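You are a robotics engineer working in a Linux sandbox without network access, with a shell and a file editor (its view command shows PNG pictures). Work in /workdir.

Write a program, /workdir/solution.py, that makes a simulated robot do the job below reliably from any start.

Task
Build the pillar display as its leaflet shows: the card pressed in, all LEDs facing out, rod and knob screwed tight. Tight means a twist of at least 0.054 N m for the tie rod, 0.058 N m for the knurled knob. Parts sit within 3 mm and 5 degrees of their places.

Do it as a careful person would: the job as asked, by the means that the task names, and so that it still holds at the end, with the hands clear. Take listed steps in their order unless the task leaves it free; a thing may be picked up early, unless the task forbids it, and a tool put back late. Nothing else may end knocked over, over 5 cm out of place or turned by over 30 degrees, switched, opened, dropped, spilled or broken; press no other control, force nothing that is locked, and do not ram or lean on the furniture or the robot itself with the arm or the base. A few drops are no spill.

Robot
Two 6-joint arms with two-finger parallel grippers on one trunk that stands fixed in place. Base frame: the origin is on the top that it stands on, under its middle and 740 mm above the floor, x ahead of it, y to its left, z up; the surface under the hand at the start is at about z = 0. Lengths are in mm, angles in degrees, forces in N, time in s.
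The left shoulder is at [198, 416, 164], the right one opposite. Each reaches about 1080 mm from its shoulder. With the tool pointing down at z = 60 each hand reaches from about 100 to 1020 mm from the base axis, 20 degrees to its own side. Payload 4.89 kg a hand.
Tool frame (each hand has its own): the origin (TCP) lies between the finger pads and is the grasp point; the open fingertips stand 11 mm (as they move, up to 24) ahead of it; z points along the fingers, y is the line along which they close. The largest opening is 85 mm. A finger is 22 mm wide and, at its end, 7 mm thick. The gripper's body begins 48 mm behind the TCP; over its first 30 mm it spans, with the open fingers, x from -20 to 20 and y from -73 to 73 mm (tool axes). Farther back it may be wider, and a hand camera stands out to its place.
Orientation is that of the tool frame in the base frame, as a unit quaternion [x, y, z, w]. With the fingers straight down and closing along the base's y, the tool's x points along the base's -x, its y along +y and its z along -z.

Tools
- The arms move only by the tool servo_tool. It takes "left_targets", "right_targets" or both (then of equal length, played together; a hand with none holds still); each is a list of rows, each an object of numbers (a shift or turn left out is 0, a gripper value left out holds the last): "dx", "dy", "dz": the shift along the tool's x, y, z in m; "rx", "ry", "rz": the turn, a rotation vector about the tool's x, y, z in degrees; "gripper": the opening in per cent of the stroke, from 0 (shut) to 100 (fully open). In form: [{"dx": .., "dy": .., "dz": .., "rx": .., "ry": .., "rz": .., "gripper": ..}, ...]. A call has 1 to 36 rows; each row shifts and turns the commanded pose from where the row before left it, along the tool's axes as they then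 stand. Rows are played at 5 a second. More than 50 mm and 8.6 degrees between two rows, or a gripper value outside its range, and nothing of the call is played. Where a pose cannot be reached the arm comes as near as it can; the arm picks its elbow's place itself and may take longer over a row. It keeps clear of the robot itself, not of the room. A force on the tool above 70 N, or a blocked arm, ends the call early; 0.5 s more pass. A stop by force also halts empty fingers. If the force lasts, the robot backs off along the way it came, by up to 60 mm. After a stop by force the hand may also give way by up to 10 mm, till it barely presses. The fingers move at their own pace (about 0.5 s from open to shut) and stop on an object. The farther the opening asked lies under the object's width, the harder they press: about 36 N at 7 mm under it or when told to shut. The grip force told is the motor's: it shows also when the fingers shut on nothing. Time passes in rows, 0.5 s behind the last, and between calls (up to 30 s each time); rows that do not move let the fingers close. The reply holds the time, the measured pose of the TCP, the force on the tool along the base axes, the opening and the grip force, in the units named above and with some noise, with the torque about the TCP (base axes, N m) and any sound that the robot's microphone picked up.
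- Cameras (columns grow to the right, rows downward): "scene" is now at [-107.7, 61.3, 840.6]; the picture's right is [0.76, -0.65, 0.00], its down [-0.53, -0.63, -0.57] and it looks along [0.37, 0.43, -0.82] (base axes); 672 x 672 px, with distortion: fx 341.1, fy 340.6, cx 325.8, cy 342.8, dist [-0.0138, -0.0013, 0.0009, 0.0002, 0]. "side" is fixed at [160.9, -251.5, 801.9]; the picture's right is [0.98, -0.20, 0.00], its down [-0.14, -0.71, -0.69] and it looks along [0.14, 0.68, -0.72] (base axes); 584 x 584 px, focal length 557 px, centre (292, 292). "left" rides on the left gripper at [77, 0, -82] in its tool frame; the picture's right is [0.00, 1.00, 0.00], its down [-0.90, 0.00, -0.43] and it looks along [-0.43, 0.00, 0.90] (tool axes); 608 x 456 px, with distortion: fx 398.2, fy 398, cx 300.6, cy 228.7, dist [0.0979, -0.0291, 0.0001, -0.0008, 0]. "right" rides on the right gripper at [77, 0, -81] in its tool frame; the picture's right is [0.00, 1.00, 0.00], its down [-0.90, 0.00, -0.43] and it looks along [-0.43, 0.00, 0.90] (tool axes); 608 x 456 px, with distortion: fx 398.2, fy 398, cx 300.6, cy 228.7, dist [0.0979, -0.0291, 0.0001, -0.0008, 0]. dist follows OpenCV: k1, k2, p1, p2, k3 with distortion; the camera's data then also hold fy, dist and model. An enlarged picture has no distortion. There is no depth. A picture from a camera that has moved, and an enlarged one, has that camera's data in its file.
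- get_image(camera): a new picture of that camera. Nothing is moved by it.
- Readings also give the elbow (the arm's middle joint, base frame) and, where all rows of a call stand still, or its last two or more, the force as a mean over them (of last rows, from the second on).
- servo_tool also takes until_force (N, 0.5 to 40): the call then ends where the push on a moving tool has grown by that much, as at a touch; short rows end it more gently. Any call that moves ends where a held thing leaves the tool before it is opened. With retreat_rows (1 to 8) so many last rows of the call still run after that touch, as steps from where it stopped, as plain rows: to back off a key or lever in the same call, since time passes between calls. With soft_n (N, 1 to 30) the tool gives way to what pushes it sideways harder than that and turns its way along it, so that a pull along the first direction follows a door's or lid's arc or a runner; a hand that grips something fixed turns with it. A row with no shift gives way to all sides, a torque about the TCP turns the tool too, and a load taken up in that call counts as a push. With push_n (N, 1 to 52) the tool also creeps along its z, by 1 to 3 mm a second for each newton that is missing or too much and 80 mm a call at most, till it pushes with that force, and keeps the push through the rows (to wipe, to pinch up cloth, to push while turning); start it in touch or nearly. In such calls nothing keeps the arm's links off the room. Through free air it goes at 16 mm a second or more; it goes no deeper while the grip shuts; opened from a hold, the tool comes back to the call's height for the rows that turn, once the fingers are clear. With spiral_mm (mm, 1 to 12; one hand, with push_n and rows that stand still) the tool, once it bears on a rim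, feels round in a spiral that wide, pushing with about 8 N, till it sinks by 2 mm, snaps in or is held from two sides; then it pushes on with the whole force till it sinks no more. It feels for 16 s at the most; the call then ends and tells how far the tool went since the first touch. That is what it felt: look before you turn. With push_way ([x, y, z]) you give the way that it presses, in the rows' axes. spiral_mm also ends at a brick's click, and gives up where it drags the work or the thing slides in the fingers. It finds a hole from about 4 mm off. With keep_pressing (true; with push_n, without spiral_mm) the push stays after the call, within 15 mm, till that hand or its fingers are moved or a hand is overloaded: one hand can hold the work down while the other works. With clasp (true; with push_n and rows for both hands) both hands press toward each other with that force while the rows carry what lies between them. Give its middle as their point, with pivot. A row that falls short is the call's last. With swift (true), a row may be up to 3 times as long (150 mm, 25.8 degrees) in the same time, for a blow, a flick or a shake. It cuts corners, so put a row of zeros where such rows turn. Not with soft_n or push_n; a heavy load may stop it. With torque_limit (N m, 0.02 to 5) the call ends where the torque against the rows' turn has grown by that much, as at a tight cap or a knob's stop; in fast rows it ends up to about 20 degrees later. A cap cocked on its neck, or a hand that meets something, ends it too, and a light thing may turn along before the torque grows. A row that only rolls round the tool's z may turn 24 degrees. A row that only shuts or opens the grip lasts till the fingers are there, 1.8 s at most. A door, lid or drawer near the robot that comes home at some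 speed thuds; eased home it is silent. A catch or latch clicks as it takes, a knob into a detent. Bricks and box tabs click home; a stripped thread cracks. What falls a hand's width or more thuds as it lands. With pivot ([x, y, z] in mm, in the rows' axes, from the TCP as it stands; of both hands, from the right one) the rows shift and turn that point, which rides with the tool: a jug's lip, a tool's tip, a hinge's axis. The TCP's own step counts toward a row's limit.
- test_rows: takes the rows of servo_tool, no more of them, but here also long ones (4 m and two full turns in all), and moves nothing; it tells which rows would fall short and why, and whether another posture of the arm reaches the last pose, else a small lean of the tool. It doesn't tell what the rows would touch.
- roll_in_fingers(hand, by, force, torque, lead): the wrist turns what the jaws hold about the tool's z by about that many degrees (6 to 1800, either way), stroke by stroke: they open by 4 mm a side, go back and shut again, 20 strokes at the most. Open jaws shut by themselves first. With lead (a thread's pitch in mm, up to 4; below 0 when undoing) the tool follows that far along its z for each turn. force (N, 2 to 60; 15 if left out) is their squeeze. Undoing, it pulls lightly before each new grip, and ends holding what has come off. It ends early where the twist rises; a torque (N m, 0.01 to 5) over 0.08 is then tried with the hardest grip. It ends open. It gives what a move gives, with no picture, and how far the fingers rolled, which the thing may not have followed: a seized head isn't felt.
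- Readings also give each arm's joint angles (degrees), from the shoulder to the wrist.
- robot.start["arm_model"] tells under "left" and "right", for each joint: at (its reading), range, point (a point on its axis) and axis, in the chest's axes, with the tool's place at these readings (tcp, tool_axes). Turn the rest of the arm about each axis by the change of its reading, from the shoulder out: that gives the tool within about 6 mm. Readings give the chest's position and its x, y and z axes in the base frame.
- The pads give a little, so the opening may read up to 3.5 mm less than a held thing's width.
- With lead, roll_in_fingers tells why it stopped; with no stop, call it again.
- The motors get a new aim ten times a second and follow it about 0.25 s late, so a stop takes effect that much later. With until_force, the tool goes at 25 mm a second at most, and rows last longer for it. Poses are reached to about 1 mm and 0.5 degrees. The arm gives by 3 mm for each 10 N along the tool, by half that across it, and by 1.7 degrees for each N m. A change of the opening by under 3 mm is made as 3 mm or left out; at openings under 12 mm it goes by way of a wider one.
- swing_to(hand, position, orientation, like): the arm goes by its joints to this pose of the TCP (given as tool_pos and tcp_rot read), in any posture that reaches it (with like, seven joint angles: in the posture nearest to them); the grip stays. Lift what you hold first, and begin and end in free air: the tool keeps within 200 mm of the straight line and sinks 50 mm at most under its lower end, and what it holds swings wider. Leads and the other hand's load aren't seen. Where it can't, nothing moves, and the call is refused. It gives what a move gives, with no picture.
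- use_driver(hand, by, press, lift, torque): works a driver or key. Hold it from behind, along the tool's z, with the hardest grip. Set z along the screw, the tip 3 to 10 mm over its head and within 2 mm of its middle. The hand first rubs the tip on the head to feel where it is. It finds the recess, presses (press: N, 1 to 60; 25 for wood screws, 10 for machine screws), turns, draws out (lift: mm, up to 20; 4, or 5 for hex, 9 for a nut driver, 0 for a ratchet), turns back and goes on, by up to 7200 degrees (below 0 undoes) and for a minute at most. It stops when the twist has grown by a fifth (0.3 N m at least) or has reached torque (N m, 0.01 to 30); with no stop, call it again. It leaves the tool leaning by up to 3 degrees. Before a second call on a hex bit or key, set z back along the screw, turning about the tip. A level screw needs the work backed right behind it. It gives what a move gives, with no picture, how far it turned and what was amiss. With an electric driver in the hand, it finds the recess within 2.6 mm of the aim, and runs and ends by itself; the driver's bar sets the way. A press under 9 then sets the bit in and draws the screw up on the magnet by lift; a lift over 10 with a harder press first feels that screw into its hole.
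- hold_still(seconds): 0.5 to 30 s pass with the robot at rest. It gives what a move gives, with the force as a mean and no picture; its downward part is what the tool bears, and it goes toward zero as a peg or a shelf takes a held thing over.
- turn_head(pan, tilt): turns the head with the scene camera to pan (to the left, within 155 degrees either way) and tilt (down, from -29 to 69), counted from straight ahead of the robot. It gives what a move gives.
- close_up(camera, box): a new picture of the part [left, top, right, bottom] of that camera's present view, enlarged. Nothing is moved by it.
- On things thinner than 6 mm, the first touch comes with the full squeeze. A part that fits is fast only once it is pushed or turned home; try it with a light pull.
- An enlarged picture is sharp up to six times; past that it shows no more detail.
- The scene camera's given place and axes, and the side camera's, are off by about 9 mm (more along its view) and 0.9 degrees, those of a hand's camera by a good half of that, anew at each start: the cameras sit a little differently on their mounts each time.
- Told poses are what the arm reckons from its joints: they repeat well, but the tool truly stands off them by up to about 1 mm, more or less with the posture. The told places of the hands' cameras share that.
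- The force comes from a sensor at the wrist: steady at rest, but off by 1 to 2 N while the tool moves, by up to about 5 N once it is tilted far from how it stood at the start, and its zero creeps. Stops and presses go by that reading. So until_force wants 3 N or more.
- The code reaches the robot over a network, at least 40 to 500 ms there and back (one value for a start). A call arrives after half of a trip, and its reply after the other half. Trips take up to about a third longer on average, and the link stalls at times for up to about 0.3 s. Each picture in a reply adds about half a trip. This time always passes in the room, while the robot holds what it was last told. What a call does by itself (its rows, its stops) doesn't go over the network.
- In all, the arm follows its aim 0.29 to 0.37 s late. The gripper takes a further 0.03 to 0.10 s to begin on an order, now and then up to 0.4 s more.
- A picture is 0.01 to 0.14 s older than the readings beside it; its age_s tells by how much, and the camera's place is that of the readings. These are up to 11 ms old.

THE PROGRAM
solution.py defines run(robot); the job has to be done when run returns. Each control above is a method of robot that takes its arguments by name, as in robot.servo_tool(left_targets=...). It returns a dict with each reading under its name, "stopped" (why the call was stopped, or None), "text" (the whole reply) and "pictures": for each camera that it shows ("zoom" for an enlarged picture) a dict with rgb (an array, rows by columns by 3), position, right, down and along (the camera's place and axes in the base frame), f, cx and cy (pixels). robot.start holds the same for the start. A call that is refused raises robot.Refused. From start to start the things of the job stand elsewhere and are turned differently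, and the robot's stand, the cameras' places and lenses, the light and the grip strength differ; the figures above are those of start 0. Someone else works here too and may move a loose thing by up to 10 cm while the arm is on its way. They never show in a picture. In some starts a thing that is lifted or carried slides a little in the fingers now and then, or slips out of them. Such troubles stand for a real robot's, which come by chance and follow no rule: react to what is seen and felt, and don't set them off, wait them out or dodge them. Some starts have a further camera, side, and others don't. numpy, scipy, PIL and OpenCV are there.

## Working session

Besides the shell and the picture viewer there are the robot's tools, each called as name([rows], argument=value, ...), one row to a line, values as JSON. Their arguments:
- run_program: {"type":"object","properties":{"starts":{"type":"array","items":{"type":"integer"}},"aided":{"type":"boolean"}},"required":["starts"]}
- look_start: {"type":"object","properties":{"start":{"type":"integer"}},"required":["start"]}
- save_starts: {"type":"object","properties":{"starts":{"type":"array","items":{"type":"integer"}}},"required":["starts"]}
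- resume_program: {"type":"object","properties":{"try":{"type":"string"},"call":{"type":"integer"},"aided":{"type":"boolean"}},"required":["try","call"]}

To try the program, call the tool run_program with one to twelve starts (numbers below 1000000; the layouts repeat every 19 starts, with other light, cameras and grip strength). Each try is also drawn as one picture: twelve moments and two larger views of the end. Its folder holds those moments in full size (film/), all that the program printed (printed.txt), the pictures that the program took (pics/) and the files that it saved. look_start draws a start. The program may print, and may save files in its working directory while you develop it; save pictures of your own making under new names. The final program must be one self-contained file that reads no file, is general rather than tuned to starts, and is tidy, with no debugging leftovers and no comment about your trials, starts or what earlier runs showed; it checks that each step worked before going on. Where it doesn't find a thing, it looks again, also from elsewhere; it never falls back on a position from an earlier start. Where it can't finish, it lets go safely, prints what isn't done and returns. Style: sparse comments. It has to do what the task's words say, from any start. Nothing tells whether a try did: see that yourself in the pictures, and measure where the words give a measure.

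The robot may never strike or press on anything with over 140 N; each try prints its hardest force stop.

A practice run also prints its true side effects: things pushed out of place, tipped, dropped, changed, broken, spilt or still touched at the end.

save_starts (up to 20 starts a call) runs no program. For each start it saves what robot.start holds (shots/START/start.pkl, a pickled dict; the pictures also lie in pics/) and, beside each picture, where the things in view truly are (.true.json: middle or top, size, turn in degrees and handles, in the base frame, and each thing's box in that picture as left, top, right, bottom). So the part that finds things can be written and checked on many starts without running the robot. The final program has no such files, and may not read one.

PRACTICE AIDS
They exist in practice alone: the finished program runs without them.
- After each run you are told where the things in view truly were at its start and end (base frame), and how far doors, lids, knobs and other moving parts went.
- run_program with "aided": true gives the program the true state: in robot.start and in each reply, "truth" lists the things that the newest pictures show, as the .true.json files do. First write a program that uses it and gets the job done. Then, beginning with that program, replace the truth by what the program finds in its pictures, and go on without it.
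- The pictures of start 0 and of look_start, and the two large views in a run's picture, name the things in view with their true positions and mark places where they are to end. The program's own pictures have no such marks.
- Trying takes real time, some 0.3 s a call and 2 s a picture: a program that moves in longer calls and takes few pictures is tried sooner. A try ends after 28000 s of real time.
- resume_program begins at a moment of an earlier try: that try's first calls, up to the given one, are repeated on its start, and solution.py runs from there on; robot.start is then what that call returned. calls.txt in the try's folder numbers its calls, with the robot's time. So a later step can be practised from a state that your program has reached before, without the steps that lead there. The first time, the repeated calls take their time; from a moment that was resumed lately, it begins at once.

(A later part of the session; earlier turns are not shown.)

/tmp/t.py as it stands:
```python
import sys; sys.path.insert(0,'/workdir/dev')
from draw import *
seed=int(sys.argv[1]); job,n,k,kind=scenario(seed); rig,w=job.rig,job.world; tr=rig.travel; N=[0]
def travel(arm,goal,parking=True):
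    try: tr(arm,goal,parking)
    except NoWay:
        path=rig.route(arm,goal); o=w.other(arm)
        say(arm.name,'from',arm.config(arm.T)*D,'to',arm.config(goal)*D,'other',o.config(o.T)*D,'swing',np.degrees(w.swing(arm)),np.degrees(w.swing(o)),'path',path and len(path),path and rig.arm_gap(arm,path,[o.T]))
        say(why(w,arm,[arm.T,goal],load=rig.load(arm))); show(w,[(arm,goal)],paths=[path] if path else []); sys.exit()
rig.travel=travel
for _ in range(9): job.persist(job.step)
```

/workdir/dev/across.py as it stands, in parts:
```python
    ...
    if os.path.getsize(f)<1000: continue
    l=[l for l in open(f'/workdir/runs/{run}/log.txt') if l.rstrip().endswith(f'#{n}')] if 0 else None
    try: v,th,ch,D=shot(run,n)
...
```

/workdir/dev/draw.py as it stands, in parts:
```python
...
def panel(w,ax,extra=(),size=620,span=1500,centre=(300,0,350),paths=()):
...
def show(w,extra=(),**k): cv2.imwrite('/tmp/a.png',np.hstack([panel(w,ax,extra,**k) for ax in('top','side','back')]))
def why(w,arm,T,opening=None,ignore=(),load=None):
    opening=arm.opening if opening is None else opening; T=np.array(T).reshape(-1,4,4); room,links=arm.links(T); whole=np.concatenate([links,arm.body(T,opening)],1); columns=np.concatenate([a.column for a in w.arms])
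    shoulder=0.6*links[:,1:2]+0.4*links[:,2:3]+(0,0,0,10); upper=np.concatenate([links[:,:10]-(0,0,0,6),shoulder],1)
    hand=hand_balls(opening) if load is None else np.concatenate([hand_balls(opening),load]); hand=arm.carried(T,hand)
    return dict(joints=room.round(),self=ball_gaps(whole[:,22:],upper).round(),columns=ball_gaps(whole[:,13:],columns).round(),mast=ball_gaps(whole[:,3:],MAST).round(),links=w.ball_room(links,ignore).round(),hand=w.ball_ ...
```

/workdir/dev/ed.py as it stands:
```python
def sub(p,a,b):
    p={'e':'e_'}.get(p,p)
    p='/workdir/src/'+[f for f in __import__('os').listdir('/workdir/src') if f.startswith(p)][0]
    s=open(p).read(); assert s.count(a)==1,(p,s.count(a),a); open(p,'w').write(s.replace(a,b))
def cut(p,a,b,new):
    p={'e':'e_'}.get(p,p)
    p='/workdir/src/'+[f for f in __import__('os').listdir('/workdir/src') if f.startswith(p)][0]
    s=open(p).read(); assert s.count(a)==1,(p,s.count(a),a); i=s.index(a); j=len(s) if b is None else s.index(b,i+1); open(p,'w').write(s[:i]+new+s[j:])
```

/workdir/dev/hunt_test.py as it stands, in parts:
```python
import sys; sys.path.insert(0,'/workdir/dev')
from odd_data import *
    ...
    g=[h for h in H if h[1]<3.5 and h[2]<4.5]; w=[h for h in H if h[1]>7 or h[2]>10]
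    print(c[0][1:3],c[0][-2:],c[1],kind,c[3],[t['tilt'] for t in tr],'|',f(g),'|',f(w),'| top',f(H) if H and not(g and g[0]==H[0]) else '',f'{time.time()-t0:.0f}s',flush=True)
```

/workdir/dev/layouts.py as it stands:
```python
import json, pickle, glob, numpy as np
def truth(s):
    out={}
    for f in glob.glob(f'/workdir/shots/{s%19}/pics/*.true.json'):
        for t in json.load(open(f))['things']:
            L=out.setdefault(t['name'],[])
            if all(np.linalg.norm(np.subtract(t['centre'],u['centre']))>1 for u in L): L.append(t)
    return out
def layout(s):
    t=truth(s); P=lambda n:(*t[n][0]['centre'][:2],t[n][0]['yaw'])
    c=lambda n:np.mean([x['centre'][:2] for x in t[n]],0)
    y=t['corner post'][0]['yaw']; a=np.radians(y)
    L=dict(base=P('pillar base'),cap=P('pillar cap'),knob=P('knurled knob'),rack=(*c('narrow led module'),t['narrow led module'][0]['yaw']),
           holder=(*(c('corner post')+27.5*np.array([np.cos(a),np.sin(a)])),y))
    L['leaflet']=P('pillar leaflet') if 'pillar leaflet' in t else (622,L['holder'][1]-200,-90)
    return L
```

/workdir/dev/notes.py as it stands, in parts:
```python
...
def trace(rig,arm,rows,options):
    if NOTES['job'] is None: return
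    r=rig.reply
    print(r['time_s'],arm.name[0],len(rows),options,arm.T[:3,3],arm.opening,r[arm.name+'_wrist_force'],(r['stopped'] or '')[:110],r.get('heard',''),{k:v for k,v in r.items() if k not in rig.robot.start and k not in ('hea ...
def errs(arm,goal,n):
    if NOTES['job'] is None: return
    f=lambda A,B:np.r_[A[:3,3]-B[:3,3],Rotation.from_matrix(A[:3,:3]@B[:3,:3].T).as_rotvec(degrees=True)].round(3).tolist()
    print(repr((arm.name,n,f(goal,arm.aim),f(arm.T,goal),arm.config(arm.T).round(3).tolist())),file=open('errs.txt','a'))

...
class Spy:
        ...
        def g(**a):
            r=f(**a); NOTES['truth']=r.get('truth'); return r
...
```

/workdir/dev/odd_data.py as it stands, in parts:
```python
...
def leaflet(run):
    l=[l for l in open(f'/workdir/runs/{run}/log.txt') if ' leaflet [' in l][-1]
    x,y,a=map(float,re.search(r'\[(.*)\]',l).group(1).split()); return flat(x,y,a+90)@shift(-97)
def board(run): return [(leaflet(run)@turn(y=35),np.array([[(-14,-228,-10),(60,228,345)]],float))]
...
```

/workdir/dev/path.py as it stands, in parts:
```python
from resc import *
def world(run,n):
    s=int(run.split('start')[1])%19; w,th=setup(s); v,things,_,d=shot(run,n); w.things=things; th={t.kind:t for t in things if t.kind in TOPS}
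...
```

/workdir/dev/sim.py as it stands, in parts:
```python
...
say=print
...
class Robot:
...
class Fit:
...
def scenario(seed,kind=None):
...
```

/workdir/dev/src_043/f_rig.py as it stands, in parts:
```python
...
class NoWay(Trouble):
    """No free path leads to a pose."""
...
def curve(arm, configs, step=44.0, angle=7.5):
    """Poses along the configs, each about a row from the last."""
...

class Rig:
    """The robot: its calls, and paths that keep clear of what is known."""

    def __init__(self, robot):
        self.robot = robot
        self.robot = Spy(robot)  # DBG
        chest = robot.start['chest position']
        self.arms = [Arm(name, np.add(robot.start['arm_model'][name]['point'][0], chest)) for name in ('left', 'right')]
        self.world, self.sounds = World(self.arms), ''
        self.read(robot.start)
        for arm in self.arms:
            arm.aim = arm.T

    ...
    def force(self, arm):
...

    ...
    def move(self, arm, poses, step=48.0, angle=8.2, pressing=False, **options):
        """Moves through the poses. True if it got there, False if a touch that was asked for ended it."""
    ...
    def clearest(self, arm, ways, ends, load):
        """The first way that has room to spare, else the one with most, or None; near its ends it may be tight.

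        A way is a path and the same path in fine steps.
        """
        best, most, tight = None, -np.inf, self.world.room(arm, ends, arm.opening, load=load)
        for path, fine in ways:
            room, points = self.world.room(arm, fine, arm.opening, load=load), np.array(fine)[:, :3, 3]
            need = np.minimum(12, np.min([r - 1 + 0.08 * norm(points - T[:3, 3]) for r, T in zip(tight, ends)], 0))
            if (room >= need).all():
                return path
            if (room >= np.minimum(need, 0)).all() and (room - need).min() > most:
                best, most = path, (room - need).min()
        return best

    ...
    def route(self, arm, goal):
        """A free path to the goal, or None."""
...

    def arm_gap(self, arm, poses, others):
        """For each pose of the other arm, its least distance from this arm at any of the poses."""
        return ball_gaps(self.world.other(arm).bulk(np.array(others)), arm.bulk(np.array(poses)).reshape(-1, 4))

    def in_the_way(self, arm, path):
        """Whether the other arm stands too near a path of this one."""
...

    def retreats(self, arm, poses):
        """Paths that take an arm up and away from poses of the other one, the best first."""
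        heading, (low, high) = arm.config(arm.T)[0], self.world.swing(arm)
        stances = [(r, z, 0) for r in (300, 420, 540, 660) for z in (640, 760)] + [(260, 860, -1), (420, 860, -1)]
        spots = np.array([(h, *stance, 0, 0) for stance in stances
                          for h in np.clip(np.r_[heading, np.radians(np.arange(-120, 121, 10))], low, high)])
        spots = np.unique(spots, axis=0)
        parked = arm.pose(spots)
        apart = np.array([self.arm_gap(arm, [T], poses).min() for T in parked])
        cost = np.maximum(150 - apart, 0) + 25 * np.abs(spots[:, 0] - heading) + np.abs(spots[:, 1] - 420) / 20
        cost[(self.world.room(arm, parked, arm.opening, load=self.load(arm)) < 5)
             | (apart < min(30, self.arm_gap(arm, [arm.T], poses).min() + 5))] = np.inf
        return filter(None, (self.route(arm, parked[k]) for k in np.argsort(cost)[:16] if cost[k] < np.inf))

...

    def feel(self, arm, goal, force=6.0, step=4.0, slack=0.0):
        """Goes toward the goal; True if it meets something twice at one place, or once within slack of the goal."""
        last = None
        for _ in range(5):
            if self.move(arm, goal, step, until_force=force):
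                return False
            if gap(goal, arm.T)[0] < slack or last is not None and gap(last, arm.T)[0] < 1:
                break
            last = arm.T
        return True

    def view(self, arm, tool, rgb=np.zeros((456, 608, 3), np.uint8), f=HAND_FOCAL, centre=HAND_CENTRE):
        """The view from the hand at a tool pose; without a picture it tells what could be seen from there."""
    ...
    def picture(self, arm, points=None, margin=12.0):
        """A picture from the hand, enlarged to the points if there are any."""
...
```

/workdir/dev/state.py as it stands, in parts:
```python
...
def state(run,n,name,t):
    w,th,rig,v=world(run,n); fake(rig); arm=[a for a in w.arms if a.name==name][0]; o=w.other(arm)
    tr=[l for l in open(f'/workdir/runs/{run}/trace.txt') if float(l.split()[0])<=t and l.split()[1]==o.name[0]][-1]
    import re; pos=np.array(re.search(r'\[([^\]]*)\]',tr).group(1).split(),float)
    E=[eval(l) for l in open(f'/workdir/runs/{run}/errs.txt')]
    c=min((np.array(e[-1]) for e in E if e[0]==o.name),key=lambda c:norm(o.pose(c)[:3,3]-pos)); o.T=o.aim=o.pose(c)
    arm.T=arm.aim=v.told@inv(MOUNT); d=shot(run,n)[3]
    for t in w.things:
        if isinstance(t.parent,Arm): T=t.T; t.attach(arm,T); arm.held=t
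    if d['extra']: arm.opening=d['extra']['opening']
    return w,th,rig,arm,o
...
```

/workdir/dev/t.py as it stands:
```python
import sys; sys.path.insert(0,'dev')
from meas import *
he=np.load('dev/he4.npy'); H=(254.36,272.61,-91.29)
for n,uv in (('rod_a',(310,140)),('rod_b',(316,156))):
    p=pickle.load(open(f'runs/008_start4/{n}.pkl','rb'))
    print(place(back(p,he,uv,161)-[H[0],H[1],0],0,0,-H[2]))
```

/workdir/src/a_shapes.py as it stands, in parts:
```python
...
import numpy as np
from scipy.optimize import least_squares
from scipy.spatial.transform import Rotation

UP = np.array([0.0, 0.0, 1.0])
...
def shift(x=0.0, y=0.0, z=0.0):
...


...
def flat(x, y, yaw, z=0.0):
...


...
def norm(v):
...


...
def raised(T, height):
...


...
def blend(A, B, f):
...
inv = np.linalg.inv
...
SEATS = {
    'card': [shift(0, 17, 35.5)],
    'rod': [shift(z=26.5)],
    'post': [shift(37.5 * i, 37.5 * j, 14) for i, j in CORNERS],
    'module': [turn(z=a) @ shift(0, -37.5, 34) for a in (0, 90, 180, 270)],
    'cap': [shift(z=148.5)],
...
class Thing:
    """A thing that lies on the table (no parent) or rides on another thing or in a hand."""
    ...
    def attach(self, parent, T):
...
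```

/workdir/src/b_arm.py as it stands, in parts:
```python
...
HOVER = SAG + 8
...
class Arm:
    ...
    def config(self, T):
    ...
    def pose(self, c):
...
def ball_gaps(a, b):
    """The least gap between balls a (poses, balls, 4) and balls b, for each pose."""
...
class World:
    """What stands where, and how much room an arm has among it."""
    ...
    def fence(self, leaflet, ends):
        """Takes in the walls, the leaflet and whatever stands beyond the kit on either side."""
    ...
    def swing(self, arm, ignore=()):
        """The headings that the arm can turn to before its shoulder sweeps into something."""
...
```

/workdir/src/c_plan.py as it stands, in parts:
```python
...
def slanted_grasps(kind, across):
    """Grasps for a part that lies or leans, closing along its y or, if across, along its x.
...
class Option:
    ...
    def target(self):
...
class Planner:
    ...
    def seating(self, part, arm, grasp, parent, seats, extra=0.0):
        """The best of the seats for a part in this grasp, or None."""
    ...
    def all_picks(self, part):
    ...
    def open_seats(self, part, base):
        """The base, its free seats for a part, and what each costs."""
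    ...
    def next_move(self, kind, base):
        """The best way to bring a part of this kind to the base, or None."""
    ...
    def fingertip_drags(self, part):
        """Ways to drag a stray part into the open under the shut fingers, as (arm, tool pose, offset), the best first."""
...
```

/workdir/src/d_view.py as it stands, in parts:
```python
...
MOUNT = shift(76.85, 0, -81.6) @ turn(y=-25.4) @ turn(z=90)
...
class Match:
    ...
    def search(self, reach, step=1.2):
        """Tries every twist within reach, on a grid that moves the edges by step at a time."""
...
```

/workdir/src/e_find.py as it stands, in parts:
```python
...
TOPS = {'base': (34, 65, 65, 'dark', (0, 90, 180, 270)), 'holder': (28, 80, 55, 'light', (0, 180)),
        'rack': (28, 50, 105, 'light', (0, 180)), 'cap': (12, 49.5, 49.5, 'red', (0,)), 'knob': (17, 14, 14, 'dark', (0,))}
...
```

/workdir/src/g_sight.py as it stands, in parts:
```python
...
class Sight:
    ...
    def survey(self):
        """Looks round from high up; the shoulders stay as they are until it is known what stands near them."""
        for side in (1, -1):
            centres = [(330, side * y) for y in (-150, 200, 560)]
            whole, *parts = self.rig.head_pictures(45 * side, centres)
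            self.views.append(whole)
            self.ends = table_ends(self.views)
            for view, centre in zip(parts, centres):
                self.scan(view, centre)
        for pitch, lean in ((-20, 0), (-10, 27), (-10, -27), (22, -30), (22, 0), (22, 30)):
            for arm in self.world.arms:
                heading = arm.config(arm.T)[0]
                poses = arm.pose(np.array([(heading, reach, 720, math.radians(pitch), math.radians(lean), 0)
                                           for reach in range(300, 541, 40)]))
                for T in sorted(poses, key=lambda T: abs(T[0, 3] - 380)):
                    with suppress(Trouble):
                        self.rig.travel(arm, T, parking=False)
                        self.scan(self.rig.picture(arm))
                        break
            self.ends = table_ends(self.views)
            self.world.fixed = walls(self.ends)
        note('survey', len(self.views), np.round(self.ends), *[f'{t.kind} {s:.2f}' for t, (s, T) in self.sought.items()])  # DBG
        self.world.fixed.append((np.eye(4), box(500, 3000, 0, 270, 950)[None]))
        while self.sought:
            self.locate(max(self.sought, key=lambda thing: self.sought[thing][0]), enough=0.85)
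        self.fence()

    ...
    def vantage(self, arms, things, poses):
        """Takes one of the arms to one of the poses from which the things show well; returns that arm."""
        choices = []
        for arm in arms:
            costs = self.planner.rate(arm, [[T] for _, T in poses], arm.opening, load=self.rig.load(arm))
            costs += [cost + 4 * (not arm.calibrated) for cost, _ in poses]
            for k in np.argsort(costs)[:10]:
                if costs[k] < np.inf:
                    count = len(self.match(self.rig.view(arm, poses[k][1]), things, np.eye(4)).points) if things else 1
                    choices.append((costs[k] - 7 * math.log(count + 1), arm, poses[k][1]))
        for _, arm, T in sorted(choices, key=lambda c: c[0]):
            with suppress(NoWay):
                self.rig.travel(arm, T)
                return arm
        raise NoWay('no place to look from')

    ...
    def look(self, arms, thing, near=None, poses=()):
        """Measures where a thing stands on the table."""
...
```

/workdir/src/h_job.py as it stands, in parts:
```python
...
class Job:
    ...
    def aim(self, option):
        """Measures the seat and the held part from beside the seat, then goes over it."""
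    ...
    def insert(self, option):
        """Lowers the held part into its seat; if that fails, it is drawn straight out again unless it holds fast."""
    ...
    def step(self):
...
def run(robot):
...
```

```bash
cd /workdir; cat dev/dead.py | head -30; sed -n 25,200p /tmp/h_all.txt
```

```text
from path import *
def fake(rig):
    def move(arm,poses,*a,**k):
        poses=np.array(poses).reshape(-1,4,4)
        if rig.in_the_way(arm,poses): print('   (in the way in move)')
        arm.T=arm.aim=poses[-1]; print('  move',arm.name,len(poses),arm.config(arm.T)*[57.3,1,1,57.3,57.3,57.3]); return True
    rig.move=move
if __name__=='__main__':
    w,th,rig,v=world('038_start58',121); L,R=w.arms; fake(rig)
    E=[eval(l) for l in open('/workdir/runs/038_start58/errs.txt')]
    L.T=L.aim=L.pose(np.array([e for e in E if e[0]=='left'][-1][-1])); R.T=R.aim=v.told@inv(MOUNT); R.opening=33
    p=Planner(w); o=p.next_move('post',th['base']); print(o.arm.name,o.part.T[:3,3],np.degrees(w.swing(L)),np.degrees(w.swing(R)))
    g=o.part.drawn(o.grasp.G,60); print(L.config(L.T)*[57.3,1,1,57.3,57.3,57.3],R.config(R.T)*[57.3,1,1,57.3,57.3,57.3],R.config(g)*[57.3,1,1,57.3,57.3,57.3])
    print('gaps',rig.arm_gap(R,[R.T],[L.T]),rig.arm_gap(R,[g],[L.T]),rig.arm_gap(R,rig.route(R,g),[L.T]))
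    t0=time.time()
    try: rig.travel(R,g); print('ok')
    except NoWay as e: print(e)
    print(time.time()-t0)
34 52 30 card drop [90] | 0.66 d1.7 a1.6 | 0.45 d5.7 a13.0 | top  6s
34 52 43 rod drop [62] | 0.62 d2.0 a1.3 | 0.39 d17.8 a1.1 | top  4s
34 52 58 post drop [0] | - | 0.48 d153.8 a82.3 | top 0.48 d153.8 a82.3 7s
34 52 71 post drop [0, 0] | - | 0.51 d145.8 a88.8 | top 0.51 d145.8 a88.8 5s
34 52 89 module drop [90] | 0.54 d2.0 a0.0 | 0.23 d7.2 a11.4 | top  8s
34 52 107 module drop [90, 90] | 0.63 d0.9 a1.0 | 0.25 d7.3 a8.9 | top  7s
34 52 122 post drop [0, 0, 0, 1, 5, 7, 90, 0] | 0.61 d0.8 a0.1 | 0.40 d13.3 a0.9 | top  4s
34 52 130 module drop [90, 90, 104] | 0.52 d1.8 a0.0 | 0.31 d7.2 a7.0 | top  7s
34 52 137 cap drop [14] | 0.46 d0.9 a0.7 | 0.44 d14.3 a9.8 | top  4s
35 44 37 post far [0] | 0.57 d1.0 a0.1 | 0.51 d9.5 a1.1 | top  5s
```

```bash
cd /workdir; export OMP_NUM_THREADS=1 OPENBLAS_NUM_THREADS=1; python3 - <<'E'
import sys; sys.path.insert(0,'dev')
from ed import *
sub('a', "from scipy.optimize import least_squares\n", "from scipy.optimize import least_squares\nfrom scipy.sparse.csgraph import dijkstra\n")
sub('f', '''class Rig:
    """The robot: its calls''', '''def leeway(poses, ends, rooms):
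    """The room that the poses of a path should have; near its ends, which have these rooms, it may be tight."""
    points = np.array(poses)[:, :3, 3]
    return np.minimum(12, np.min([room - 1 + 0.08 * norm(points - T[:3, 3]) for T, room in zip(ends, rooms)], 0))


def thread_through(nodes, lengths, free):
    """The shortest chain of free legs from the first node to the second, or None; only promising legs are tried."""
    near = lengths <= np.sort(lengths)[:, :24][:, -1:]
    graph, tried = lengths * (near | near.T), {}
    while len(tried) < 400:
        before, chain = dijkstra(graph, indices=1, return_predecessors=True)[1], [0]
        while chain[-1] not in (1, -9999):
            chain.append(before[chain[-1]])
        if chain[-1] < 0:
            break
        for i, j in set(zip(chain, chain[1:])) - tried.keys():
            tried[i, j] = free(np.linspace(nodes[i], nodes[j], 3 + int(12 * lengths[i, j]))).all()
            graph[i, j] = graph[j, i] = graph[i, j] * tried[i, j]
        if all(tried[leg] for leg in zip(chain, chain[1:])):
            return nodes[chain]


class Rig:
    """The robot: its calls''')
sub('f', "        self.world, self.sounds = World(self.arms), ''\n", "        self.world, self.sounds, self.dice = World(self.arms), '', np.random.default_rng(0)\n")
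cut('f', '''        """The first way that has room to spare''', "            if (room >= need).all():", '''        """The first way that has room to spare, else the one with most, or None; a way is a path and its fine steps."""
        best, most, tight = None, -np.inf, self.world.room(arm, ends, arm.opening, load=load)
        for path, fine in ways:
            room, need = self.world.room(arm, fine, arm.opening, load=load), leeway(fine, ends, tight)
''')
sub('f', '''    def arm_gap(self, arm, poses, others):''', '''    def roam(self, arm, goal, shy=False):
        """A path by way of random configs, or None; if shy, it keeps clear of the other arm, too."""
        ends, load, other = np.array([arm.aim, goal]), self.load(arm), self.world.other(arm)
        tight, bulk = self.world.room(arm, ends, arm.opening, load=load), other.bulk(other.T[None])[0]
        apart = min(26, ball_gaps(arm.bulk(ends[:1]), bulk)[0] - 0.5)

        def free(configs):
            poses = arm.pose(configs)
            good = self.world.room(arm, poses, arm.opening, load=load) >= np.minimum(leeway(poses, ends, tight), 3)
            return good & (ball_gaps(arm.bulk(poses), bulk) >= apart) if shy else good
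        scale, (first, last) = np.array([0.22, 100, 100, 0.3, 0.3, 0.7]), arm.config(ends)
        if tight[1] < -0.5 or not free(last[None])[0]:
            return None
        lifts = np.outer((0, 25, 50, 90, 150, 250), np.eye(6)[2])
        centres = np.concatenate([first + lifts, last + lifts, np.linspace(first, last, 6) + lifts[-1]])
        nodes = centres + self.dice.normal(size=(60, *centres.shape)) * scale * np.geomspace(0.05, 1.5, 60)[:, None, None]
        nodes = np.concatenate([centres[1:6], centres[7:], *nodes])
        nodes = nodes[(np.abs(nodes[:, [0, 3, 5]]) < (3, 1.3, 3)).all(1) & (nodes[:, 1] > 0)]
        nodes = np.concatenate([[first, last], nodes[free(nodes)]])
        chain = thread_through(nodes, norm((nodes[:, None] - nodes) / scale), free)
        return None if chain is None else curve(arm, chain)

    def arm_gap(self, arm, poses, others):''')
cut('f', "    def retreats(self, arm, poses):", "    def feel(self", '''    def stances(self, arm, poses):
        """Poses high up at which an arm is away from poses of the other one, the best first."""
        heading, (low, high) = arm.config(arm.T)[0], self.world.swing(arm)
        stances = [(r, z, 0) for r in (300, 420, 540, 660) for z in (640, 760)] + [(260, 860, -1), (420, 860, -1)]
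        spots = np.array([(h, *stance, 0, 0) for stance in stances
                          for h in np.clip(np.r_[heading, np.radians(np.arange(-120, 121, 10))], low, high)])
        spots = np.unique(spots, axis=0)
        parked = arm.pose(spots)
        apart = np.array([self.arm_gap(arm, [T], poses).min() for T in parked])
        cost = np.maximum(150 - apart, 0) + 25 * np.abs(spots[:, 0] - heading) + np.abs(spots[:, 1] - 420) / 20
        cost[(self.world.room(arm, parked, arm.opening, load=self.load(arm)) < 5)
             | (apart < min(30, self.arm_gap(arm, [arm.T], poses).min() + 5))] = np.inf
        return [parked[k] for k in np.argsort(cost)[:16] if cost[k] < np.inf]

    def park(self, arm, poses, in_turn=False):
        """Takes an arm away from poses of the other one; in turn, the other may first have to make way."""
        best, stances = None, self.stances(arm, poses)
        for path in filter(None, itertools.chain((self.route(arm, T) for T in stances),
                                                 (self.roam(arm, T, True) for T in stances[::8]))):
            if not self.in_the_way(arm, path):
                return self.move(arm, path)
            best = best or path
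        if best and in_turn and self.park(self.world.other(arm), [arm.T] + best[::-2]):
            return self.park(arm, poses[1:])

    def clear_path(self, arm, goal, effort):
        """A free path, or None. With some effort the arms make way for each other, with more they roam."""
        for attempt in range(3):
            path = self.route(arm, goal) or effort > 1 and self.roam(arm, goal)
            if not path or not self.in_the_way(arm, path):
                return path
            if not (effort and attempt < 2 and self.park(self.world.other(arm), [arm.T] + path[::-2], True)):
                return effort > 1 and self.roam(arm, goal, True)

    def travel(self, arm, goal, effort=2):
        """Goes to the goal by a free path, and backs off if it meets something there."""
        path = self.clear_path(arm, goal, effort)
        if path:
            steps = list(zip([arm.aim] + path, path))[-2:] if goal[2, 3] < 300 else []
            back = ([arm.aim] + path)[:-6:-1]
            self.move(arm, path[:len(path) - len(steps)] + [blend(a, b, f) for a, b in steps for f in (0.34, 0.67, 1)])
            if norm(self.force(arm)) < 12:
                return
            self.move(arm, back, 25)
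        self.world.shunned[arm].append(goal)
        raise NoWay(f'the {arm.name} arm has no free path')

''')
sub('g', "self.rig.travel(arm, T, parking=False)", "self.rig.travel(arm, T, effort=0)")
sub('g', '''        for _, arm, T in sorted(choices, key=lambda c: c[0]):
            with suppress(NoWay):
                self.rig.travel(arm, T)
                return arm
''', '''        choices.sort(key=lambda choice: choice[0])
        for effort, some in ((1, choices), (2, choices[:3])):
            for _, arm, T in some:
                with suppress(NoWay):
                    self.rig.travel(arm, T, effort)
                    return arm
''')
E
sed -i 's/def travel(arm,goal,parking=True):/def travel(arm,goal,effort=2):/; s/tr(arm,goal,parking)/tr(arm,goal,effort)/' /tmp/t.py
for s in 3 39 13; do timeout 200 python3 dev/sim.py $s $((s+1)) v 2>&1 | cut -c1-170 | head -24; done
```

```text
   0 choose rod left 0.3 base [ 0.  0. 26.] 12 0
   1 SIM drop rod lean [359. 618.] d1
   1 trouble sim
   4 choose rod left 55.5 None [213. 695.   6.] 12 90
   6 choose rod left 16.9 holder [ 54. -33.   4.] 12 35
   7 choose rod left 0.3 base [ 0.  0. 26.] 12 0
   7 choose post left 0.1 base [-38.  38.  14.] 15 0
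3 L15 k1 rod lean [359. 618.] d1 ok 7s steps 5 
   0 choose module left 5.8 base [38. -0. 34.] 13 22
   1 SIM drop module flat [229. 415.] d20
   1 trouble sim
   5 choose module right 89.6 None [410. 188.   6.] 66 115
   13 choose module left 22.0 None [310. 628.   0.] 66 45
   14 choose module left 7.4 base [  0. -38.  34.] 13 22
   15 choose module left 5.7 base [38. -0. 34.] 13 22
39 L18 k6 module flat [229. 415.] d20 ok 15s steps 5 
   1 choose cap left 1.7 base [  0.   0. 148.] 34 14
   7 SIM drop cap up [320. 312.] d4
   7 trouble sim
   8 choose cap left 0.7 base [  0.   0. 148.] 34 0
   9 choose knob left 3.8 base [  0.   0. 174.] 28 0
   9 SIM jam
   9 trouble jam
   10 choose knob left 3.8 base [  0.   0. 174.] 28 0
13 L17 k10 cap up [320. 312.] d4 ok 10s steps 4 
```

```bash
cd /workdir; export OMP_NUM_THREADS=1 OPENBLAS_NUM_THREADS=1; cat dev/path.py | head -20; grep -v " spot \| cal \| orient " runs/043_start79/log.txt | sed -n 8,46p | cut -c1-150; tail -5 runs/043_start79/trace.txt | cut -c1-200;  awk '$1>1618 && $1<1645' runs/043_start71/trace.txt | cut -c1-220
```

```text
from resc import *
def world(run,n):
    s=int(run.split('start')[1])%19; w,th=setup(s); v,things,_,d=shot(run,n); w.things=things; th={t.kind:t for t in things if t.kind in TOPS}
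    rig=Rig.__new__(Rig); rig.world=w; rig.arms=w.arms
    return w,th,rig,v
if __name__=='__main__':
    w,th,rig,v=world('038_start68',95); L,R=w.arms; L.T=L.aim=v.told@inv(MOUNT); R.T=R.aim=R.pose(np.array([0.68,540,720,0.08,0,0])); p=Planner(w)
    o=p.next_move('knob',th['base']); part=o.part; L.opening=46
    print(o.cost,L.config(part.T@o.grasp.G)*[57.3,1,1,57.3,57.3,57.3])
    print(w.room(L,[part.drawn(o.grasp.G,h) for h in range(0,300,20)],46,[part]))
    g=part.drawn(o.grasp.G,42.5); print(w.room(L,[L.aim,g],46), rig.route(L,g) is not None)
    path=rig.route(L,g); print(rig.in_the_way(L,path) if path else None)
124 leaflet [612. 150. -90.]
124 room [0. 0.] [0. 0.]
124 choose card right 10.4 base [ 0. 17. 36.] 7 22
162 eye right 4 [ 2.73  5.17 -6.15  0.57  0.34  0.02  0.2   0.21 -0.03  0.26] 0.21
162 eye right 4 [ 2.72  5.17 -6.13  0.57  0.34  0.04 -0.   -0.01 -0.02 -0.02] 0.22
162 eye right 4 [ 2.71  5.16 -6.12  0.57  0.35  0.03  0.    0.   -0.02  0.01] 0.22
174 look holder n=80 s=0.95 [ 0.1  -0.55 -0.01  0.    0.    0.23] #13
181 pin card 0.00 [ 0.51  0.79 -0.12  0.16 -0.11 -0.26] TRUE [-0.7 -0.5  0.6] tilt 1 n=132 s=0.79 [ 0.46  0.72 -0.12  0.16 -0.11 -0.26] #14
187 seize card False 7.2 [-0.18  0.34  0.14 -0.2  -0.05 -0.19] [-2.03 -0.76  0.75]
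189 hand card 1 [-0.1  -0.    0.35 -0.    0.22 -0.  ] TRUE [-1.  -0.7 -0.4] tilt 0 n=92 s=0.00 [0. 0. 0. 0. 0. 0.] #15
194 INJECT drop card [310. 244. 256.]
198 dropped card [320.24 242.28 199.61]
201 trouble injected
232 far card [320. 242.] 0.67 0.67 0.67 #16
255 near card 0.57 TRUE [ 0.8  0.6 -0.3] tilt 90 #17
255 found card None True 0 [359.19 196.28   3.56  57.63  85.48  85.02] TRUE [ 0.8  0.6 -0.3] tilt 90
255 choose card left 58.7 None [175. 131.   3.] 40 90
272 pin2 card 0.51 [ 0.02 -0.04  0.06 -0.43  0.1   0.1 ] TRUE [ 0.8  0.6 -0.3] tilt 90 n=202 s=0.76 [0.3  0.61 0.44 0.   0.   0.  ] #18
278 seize card False 40.0 [ 0.11 -0.64  0.53  0.05  0.18 -0.02] [-0.18 -0.03  0.73]
286 hand card 1 [ 0.    0.99 -0.08  0.84 -0.    0.  ] TRUE [-0.5 -1.1 -0.5] tilt 90 n=145 s=0.00 [0. 0. 0. 0. 0. 0.] #19
290 over card [0 0] [ 0.34  5.85 -0.23 -0.15 -0.03 -0.13]
292 touch card True [ 0.34  1.15  0.05 -0.15 -0.03 -0.13] [-0.7 -0.4  0. ] TRUE [-0.7 31.3 -0.3] tilt 90
295 seated card TRUE [ 0.4  0.5 -1. ] tilt 90 n=199 s=0.70 [-0.26 -0.56  0.6   0.38 -0.1   0.05] #20
328 far card [175. 131.] 0.73 0.73 0.72 #21
352 near card 0.59 TRUE [ 0.1  0.2 -1. ] tilt 90 #22
352 found card None True 0 [174.77 131.03   3.99  85.34  35.17  35.52] TRUE [ 0.1  0.2 -1. ] tilt 90
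352 choose card right 35.7 base [ 0. 17. 36.] 40 65
366 pin2 card 0.65 [ 0.04 -0.25  0.06 -0.33 -0.05 -0.32] TRUE [-0.1 -0.2 -1. ] tilt 90 n=202 s=0.81 [0.01 0.   0.04 0.   0.   0.  ] #23
372 seize card False 40.0 [-0.26  0.37  0.33 -0.24  0.1   0.11] [-1.26  0.01  2.4 ]
384 look base n=118 s=0.85 [ 1.03 -0.51  0.23  0.    0.    0.15] #24
384 hand card 1 [ 0.   -0.24 -0.01 -0.47  0.    0.  ] TRUE [-0.7  0.5 -0.3] tilt 1 n=141 s=0.00 [0. 0. 0. 0. 0. 0.] #25
390 over card [0 0] [ 0.53 -0.72 11.49  0.08 -0.19  0.1 ]
392 touch card True [ 0.05 -0.3   3.24 -0.08  0.11  0.02] [-1.9  3.8 -3.9] TRUE [-23.5   0.4  39.5] tilt 1
392 there base n=180 s=0.88 [-0.48 -0.32  0.38 -0.33 -0.22 -0.26] #26
395 card 15 0.1 snap [-2.1  1.7  0.5]
397 card -0.2 [-2.4  2.7  1.8]
401 choose rod left 0.6 base [ 0.  0. 26.] 12 0
402 INJECT mover holder [-59.  -0.] -1
402 trouble no place to look from
397.3 r 6 {'until_force': 10} [242.1 228.6  76.1] 40.0 [-2.4, 2.7, 1.8] stopped in row 3 (right hand): the force on the tool changed by as much as was asked; the commanded pose now l  {"right joints a
398.5 r 1 {} [242.2 228.6  76.1] 47.5 [-1.5, 2.4, 0.4]   {"right joints allow a turn about the tool's z of": [310.0, -30.0]}
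400.6 r 7 {} [241.9 228.2 139.1] 47.5 [-1.9, 2.5, -0.3]   {"right joints allow a turn about the tool's z of": [310.0, -30.0]}
401.9 l 1 {} [-288.8   84.4  728.6] 85.3 [-2.1, -0.1, -2.1]   {"left joints allow a turn about the tool's z of": [170.0, -170.0]}
434.8 r 11 {} [241.6 228.9 260. ] 47.5 [-1.8, 2.2, -0.1]   {"right joints allow a turn about the tool's z of": [310.0, -30.0]}
1619.0 r 6 {} [ 178.4 -112.2  369.3] 66.4 [0.0, -0.4, -0.6]   {"right joints allow a turn about the tool's z of": [160.0, -180.0]}
1624.9 l 11 {} [253.3 154.  518.7] 7.9 [0.0, -0.7, -0.1]   {"left joints allow a turn about the tool's z of": [170.0, -170.0]}
1629.1 l 14 {} [328.9  19.5 729.1] 7.9 [-5.0, -0.4, -0.6]   {"left joints allow a turn about the tool's z of": [170.0, -170.0]}
1632.2 l 4 {} [394.8  72.6 729.3] 7.9 [-4.5, -0.9, -1.1]   {"left joints allow a turn about the tool's z of": [170.0, -170.0]}
1637.2 l 8 {} [533.4  -7.4 728.9] 7.9 [-4.4, -0.3, -0.5]   {"left joints allow a turn about the tool's z of": [170.0, -170.0]}
1642.1 r 20 {} [ 85.3 113.8 141.2] 66.4 [0.4, -0.7, -0.5]   {"right joints allow a turn about the tool's z of": [150.0, -190.0]}
1644.8 r 5 {} [ 85.3 113.7 141.2] 66.4 [0.6, -0.9, -0.2]   {"right joints allow a turn about the tool's z of": [150.0, -190.0]}
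```

```bash
cd /workdir; export OMP_NUM_THREADS=1 OPENBLAS_NUM_THREADS=1; cat > dev/replay.py <<'E'
"""The sim's stand-in robot in the world of a logged picture."""
import sys,re; sys.path.insert(0,'/workdir/dev')
from draw import *
def replay(run,n,t):
    d=pickle.load(open(glob.glob(f'/workdir/runs/{run}/dbg/{n:03d}_*.pkl')[0],'rb')); robot=Robot(int(run.split('start')[1])%19); job=Job(robot); rig,w,sight=job.rig,job.world,job.sight
    E=[eval(l) for l in open(f'/workdir/runs/{run}/errs.txt')]; TR=[l for l in open(f'/workdir/runs/{run}/trace.txt') if float(l.split()[0])<=t]
    for a in w.arms:
        l=[l for l in TR if l.split()[1]==a.name[0]][-1]; m=re.search(r'\[([^\]]*)\] (\S+)',l); pos=np.array(m.group(1).split(),float)
        c=min((np.array(e[-1]) for e in E if e[0]==a.name),key=lambda c:norm(a.pose(c)[:3,3]-pos)); a.T=a.pose(c); a.T[:3,3]=pos; a.aim=robot.T[a.name]=a.T; a.opening=robot.op[a.name]=float(m.group(2)); a.calibrated=True
    th=[Thing(k,T) for k,T,p in d['things']]
    for x,(k,T,p) in zip(th,d['things']):
        if p=='arm':
            tool=d['told']@inv(MOUNT); a=min(w.arms,key=lambda a:norm(a.T[:3,3]-tool[:3,3])); x.parent=a; x.local=inv(tool)@T; a.held=x; a.shut=True
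        elif p is not None: x.attach(th[p],T)
    w.things=th; sight.kit={x.kind:x for x in th if x.kind in TOPS}; job.base,job.rack=sight.kit['base'],sight.kit['rack']; sight.sought={}; sight.ends=d['ends']
    l=[l for l in open(f'/workdir/runs/{run}/log.txt') if ' leaflet [' in l][-1]; x,y,a=map(float,re.search(r'\[(.*)\]',l).group(1).split()); w.fence(flat(x,y,a+90)@shift(-97),d['ends'])
    rig.picture=lambda arm,*a,**k:rig.view(arm,arm.T); sight.fit=lambda v,t,*a:Fit(v,t.T); sight.pinpoint=lambda *a:0; sight.in_hand=lambda *a:0
    mv=rig.move
    def move(arm,poses,*a,**k): r=mv(arm,poses,*a,**k); say('   move',arm.name,len(np.reshape(poses,(-1,4,4))),arm.config(arm.T)*D,f'{time.process_time():.1f}'); return r
    rig.move=move
    return job
E
cat > /tmp/t2.py <<'E'
import sys; sys.path.insert(0,'/workdir/dev')
from replay import *
job=replay('043_start79',26,402); w=job.world; L,R=w.arms; c=R.held; R.held=None; R.shut=False; c.attach(job.base,job.base.T@SEATS['card'][0])
say([a.config(a.T)*D for a in w.arms]); show(w)
o=job.planner.next_move('rod',job.base); job.sight.look([o.arm],o.part.parent,o.part.T@o.grasp.G); say('ok')
job=replay('043_start58',41,579); w=job.world; L,R=w.arms; p=job.planner; part=R.held
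o=p.seating(part,R,slanted_grasps('card',1)[0],*p.open_seats(part,job.base)); say(o and o.cost, why(w,R,[R.T,raised(o.target@inv(part.local),o.stroke+HOVER)],load=job.rig.load(R))); job.aim(o)
E
python3 /tmp/t2.py
```

```text
[array([-121.,  263.,  860.,  -57.,    1.,    0.]), array([ 44., 677., 236.,  44.,  56., 139.])]
   move right 39 [ 20. 420. 760.   0.   0.  -0.] 6.5
   move left 56 [ 21. 293. 450.  -1.  -8. -81.] 7.6
ok
2.4456396990249036 {'joints': array([72., 69.]), 'self': array([102., 114.]), 'columns': array([119., 131.]), 'mast': array([31.,  8.]), 'links': array([40., 40.]), 'hand': array([20.,  8.])}
   move right 6 [ 67. 313. 266. -42. -41. -36.] 7.8
   move right 3 [ 69. 336. 261. -40. -43. -39.] 7.8
```

View /tmp/a.png

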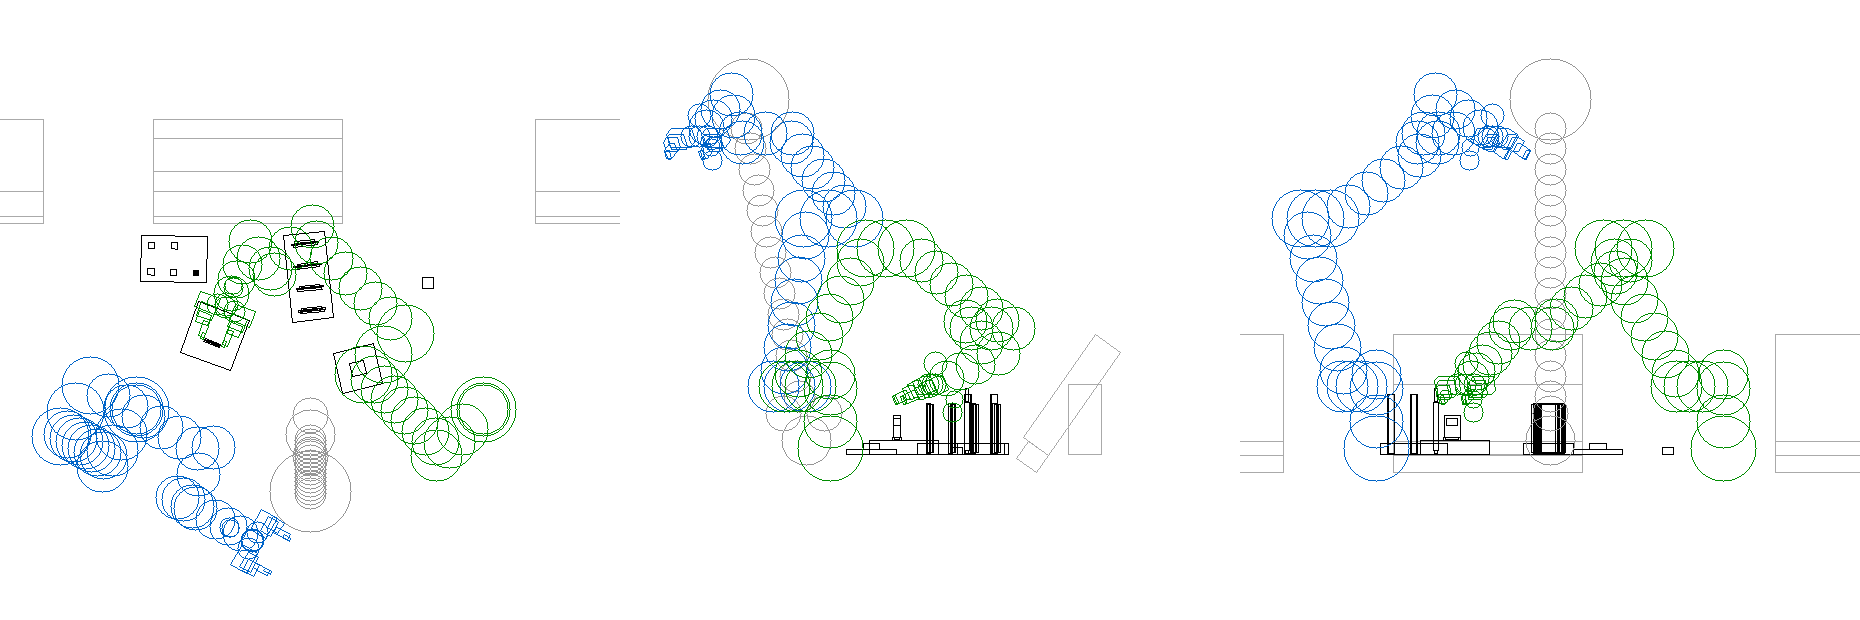

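```bash
cd /workdir; export OMP_NUM_THREADS=1 OPENBLAS_NUM_THREADS=1; cat > /tmp/t3.py <<'E'
import sys; sys.path.insert(0,'/workdir/dev')
from draw import *
ims=[]
for seed in map(int,sys.argv[1:]):
    job,n,k,kind=scenario(seed); rig,w,p=job.rig,job.world,job.planner
    try: job.step()
    except Trouble: pass
    job.step(); part=[t for t in w.things if t.kind==kind and t.parent is None][0]; t0=time.time()
    picks=p.all_picks(part); drags=list(p.fingertip_drags(part))
    say(seed,kind,part.T[:3,3],'astray',part.astray,'picks',len(picks),[(a.name,g.width,round(c)) for c,a,g in picks[:4]],'drags',len(drags),[d[2] for d in drags[:3]],'swing',[np.degrees(w.swing(a)) for a in w.arms],f'{time.time()-t0:.0f}s')
    V=part.views; part.views=[1]; im=panel(w,'top',size=450,span=800,centre=(*part.T[:2,3],0)); cv2.putText(im,str(seed),(5,20),0,0.7,(0,0,0)); ims.append(im)
while len(ims)%4: ims.append(ims[0]*0)
cv2.imwrite('/tmp/a.png',np.vstack([np.hstack(ims[i:i+4]) for i in range(0,len(ims),4)]))
E
python3 /tmp/t3.py 0 16 22 29 46 50 53 51
```

```text
0 module [ 122. -235.    6.] astray True picks 0 [] drags 4 [array([13., 22.]), array([19., 16.]), array([ 4., 25.])] swing [array([-180.,  180.]), array([-180.,  180.])] 2s
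16 module [283. 591.   6.] astray True picks 0 [] drags 6 [array([-25.,   0.]), array([-23.,   9.]), array([-47.,  17.])] swing [array([-180.,   74.]), array([-180.,  180.])] 1s
22 post [90. 67.  7.] astray True picks 0 [] drags 0 [] swing [array([-180.,   53.]), array([-180.,  180.])] 1s
29 card [306. 148.   3.] astray True picks 0 [] drags 9 [array([47., 17.]), array([23.,  9.]), array([25.,  0.])] swing [array([-180.,  180.]), array([-180.,  180.])] 2s
46 cap [ 198. -117.   26.] astray True picks 0 [] drags 24 [array([  9., -49.]), array([  4., -25.]), array([ 15., -84.])] swing [array([-180.,  180.]), array([-180.,  180.])] 2s
50 module [309. 114.  26.] astray True picks 0 [] drags 24 [array([25.,  0.]), array([23., -9.]), array([23.,  9.])] swing [array([-180.,  180.]), array([-180.,  180.])] 2s
53 card [128.  57.  14.] astray True picks 0 [] drags 4 [array([ -4., -25.]), array([-4., 25.]), array([-9., 49.])] swing [array([-180.,   28.]), array([-180.,  180.])] 1s
51 knob [410.  -8.   0.] astray False picks 0 [] drags 24 [array([25., 43.]), array([ 9., 49.]), array([-9., 49.])] swing [array([-180.,  180.]), array([-180.,  180.])] 1s
```

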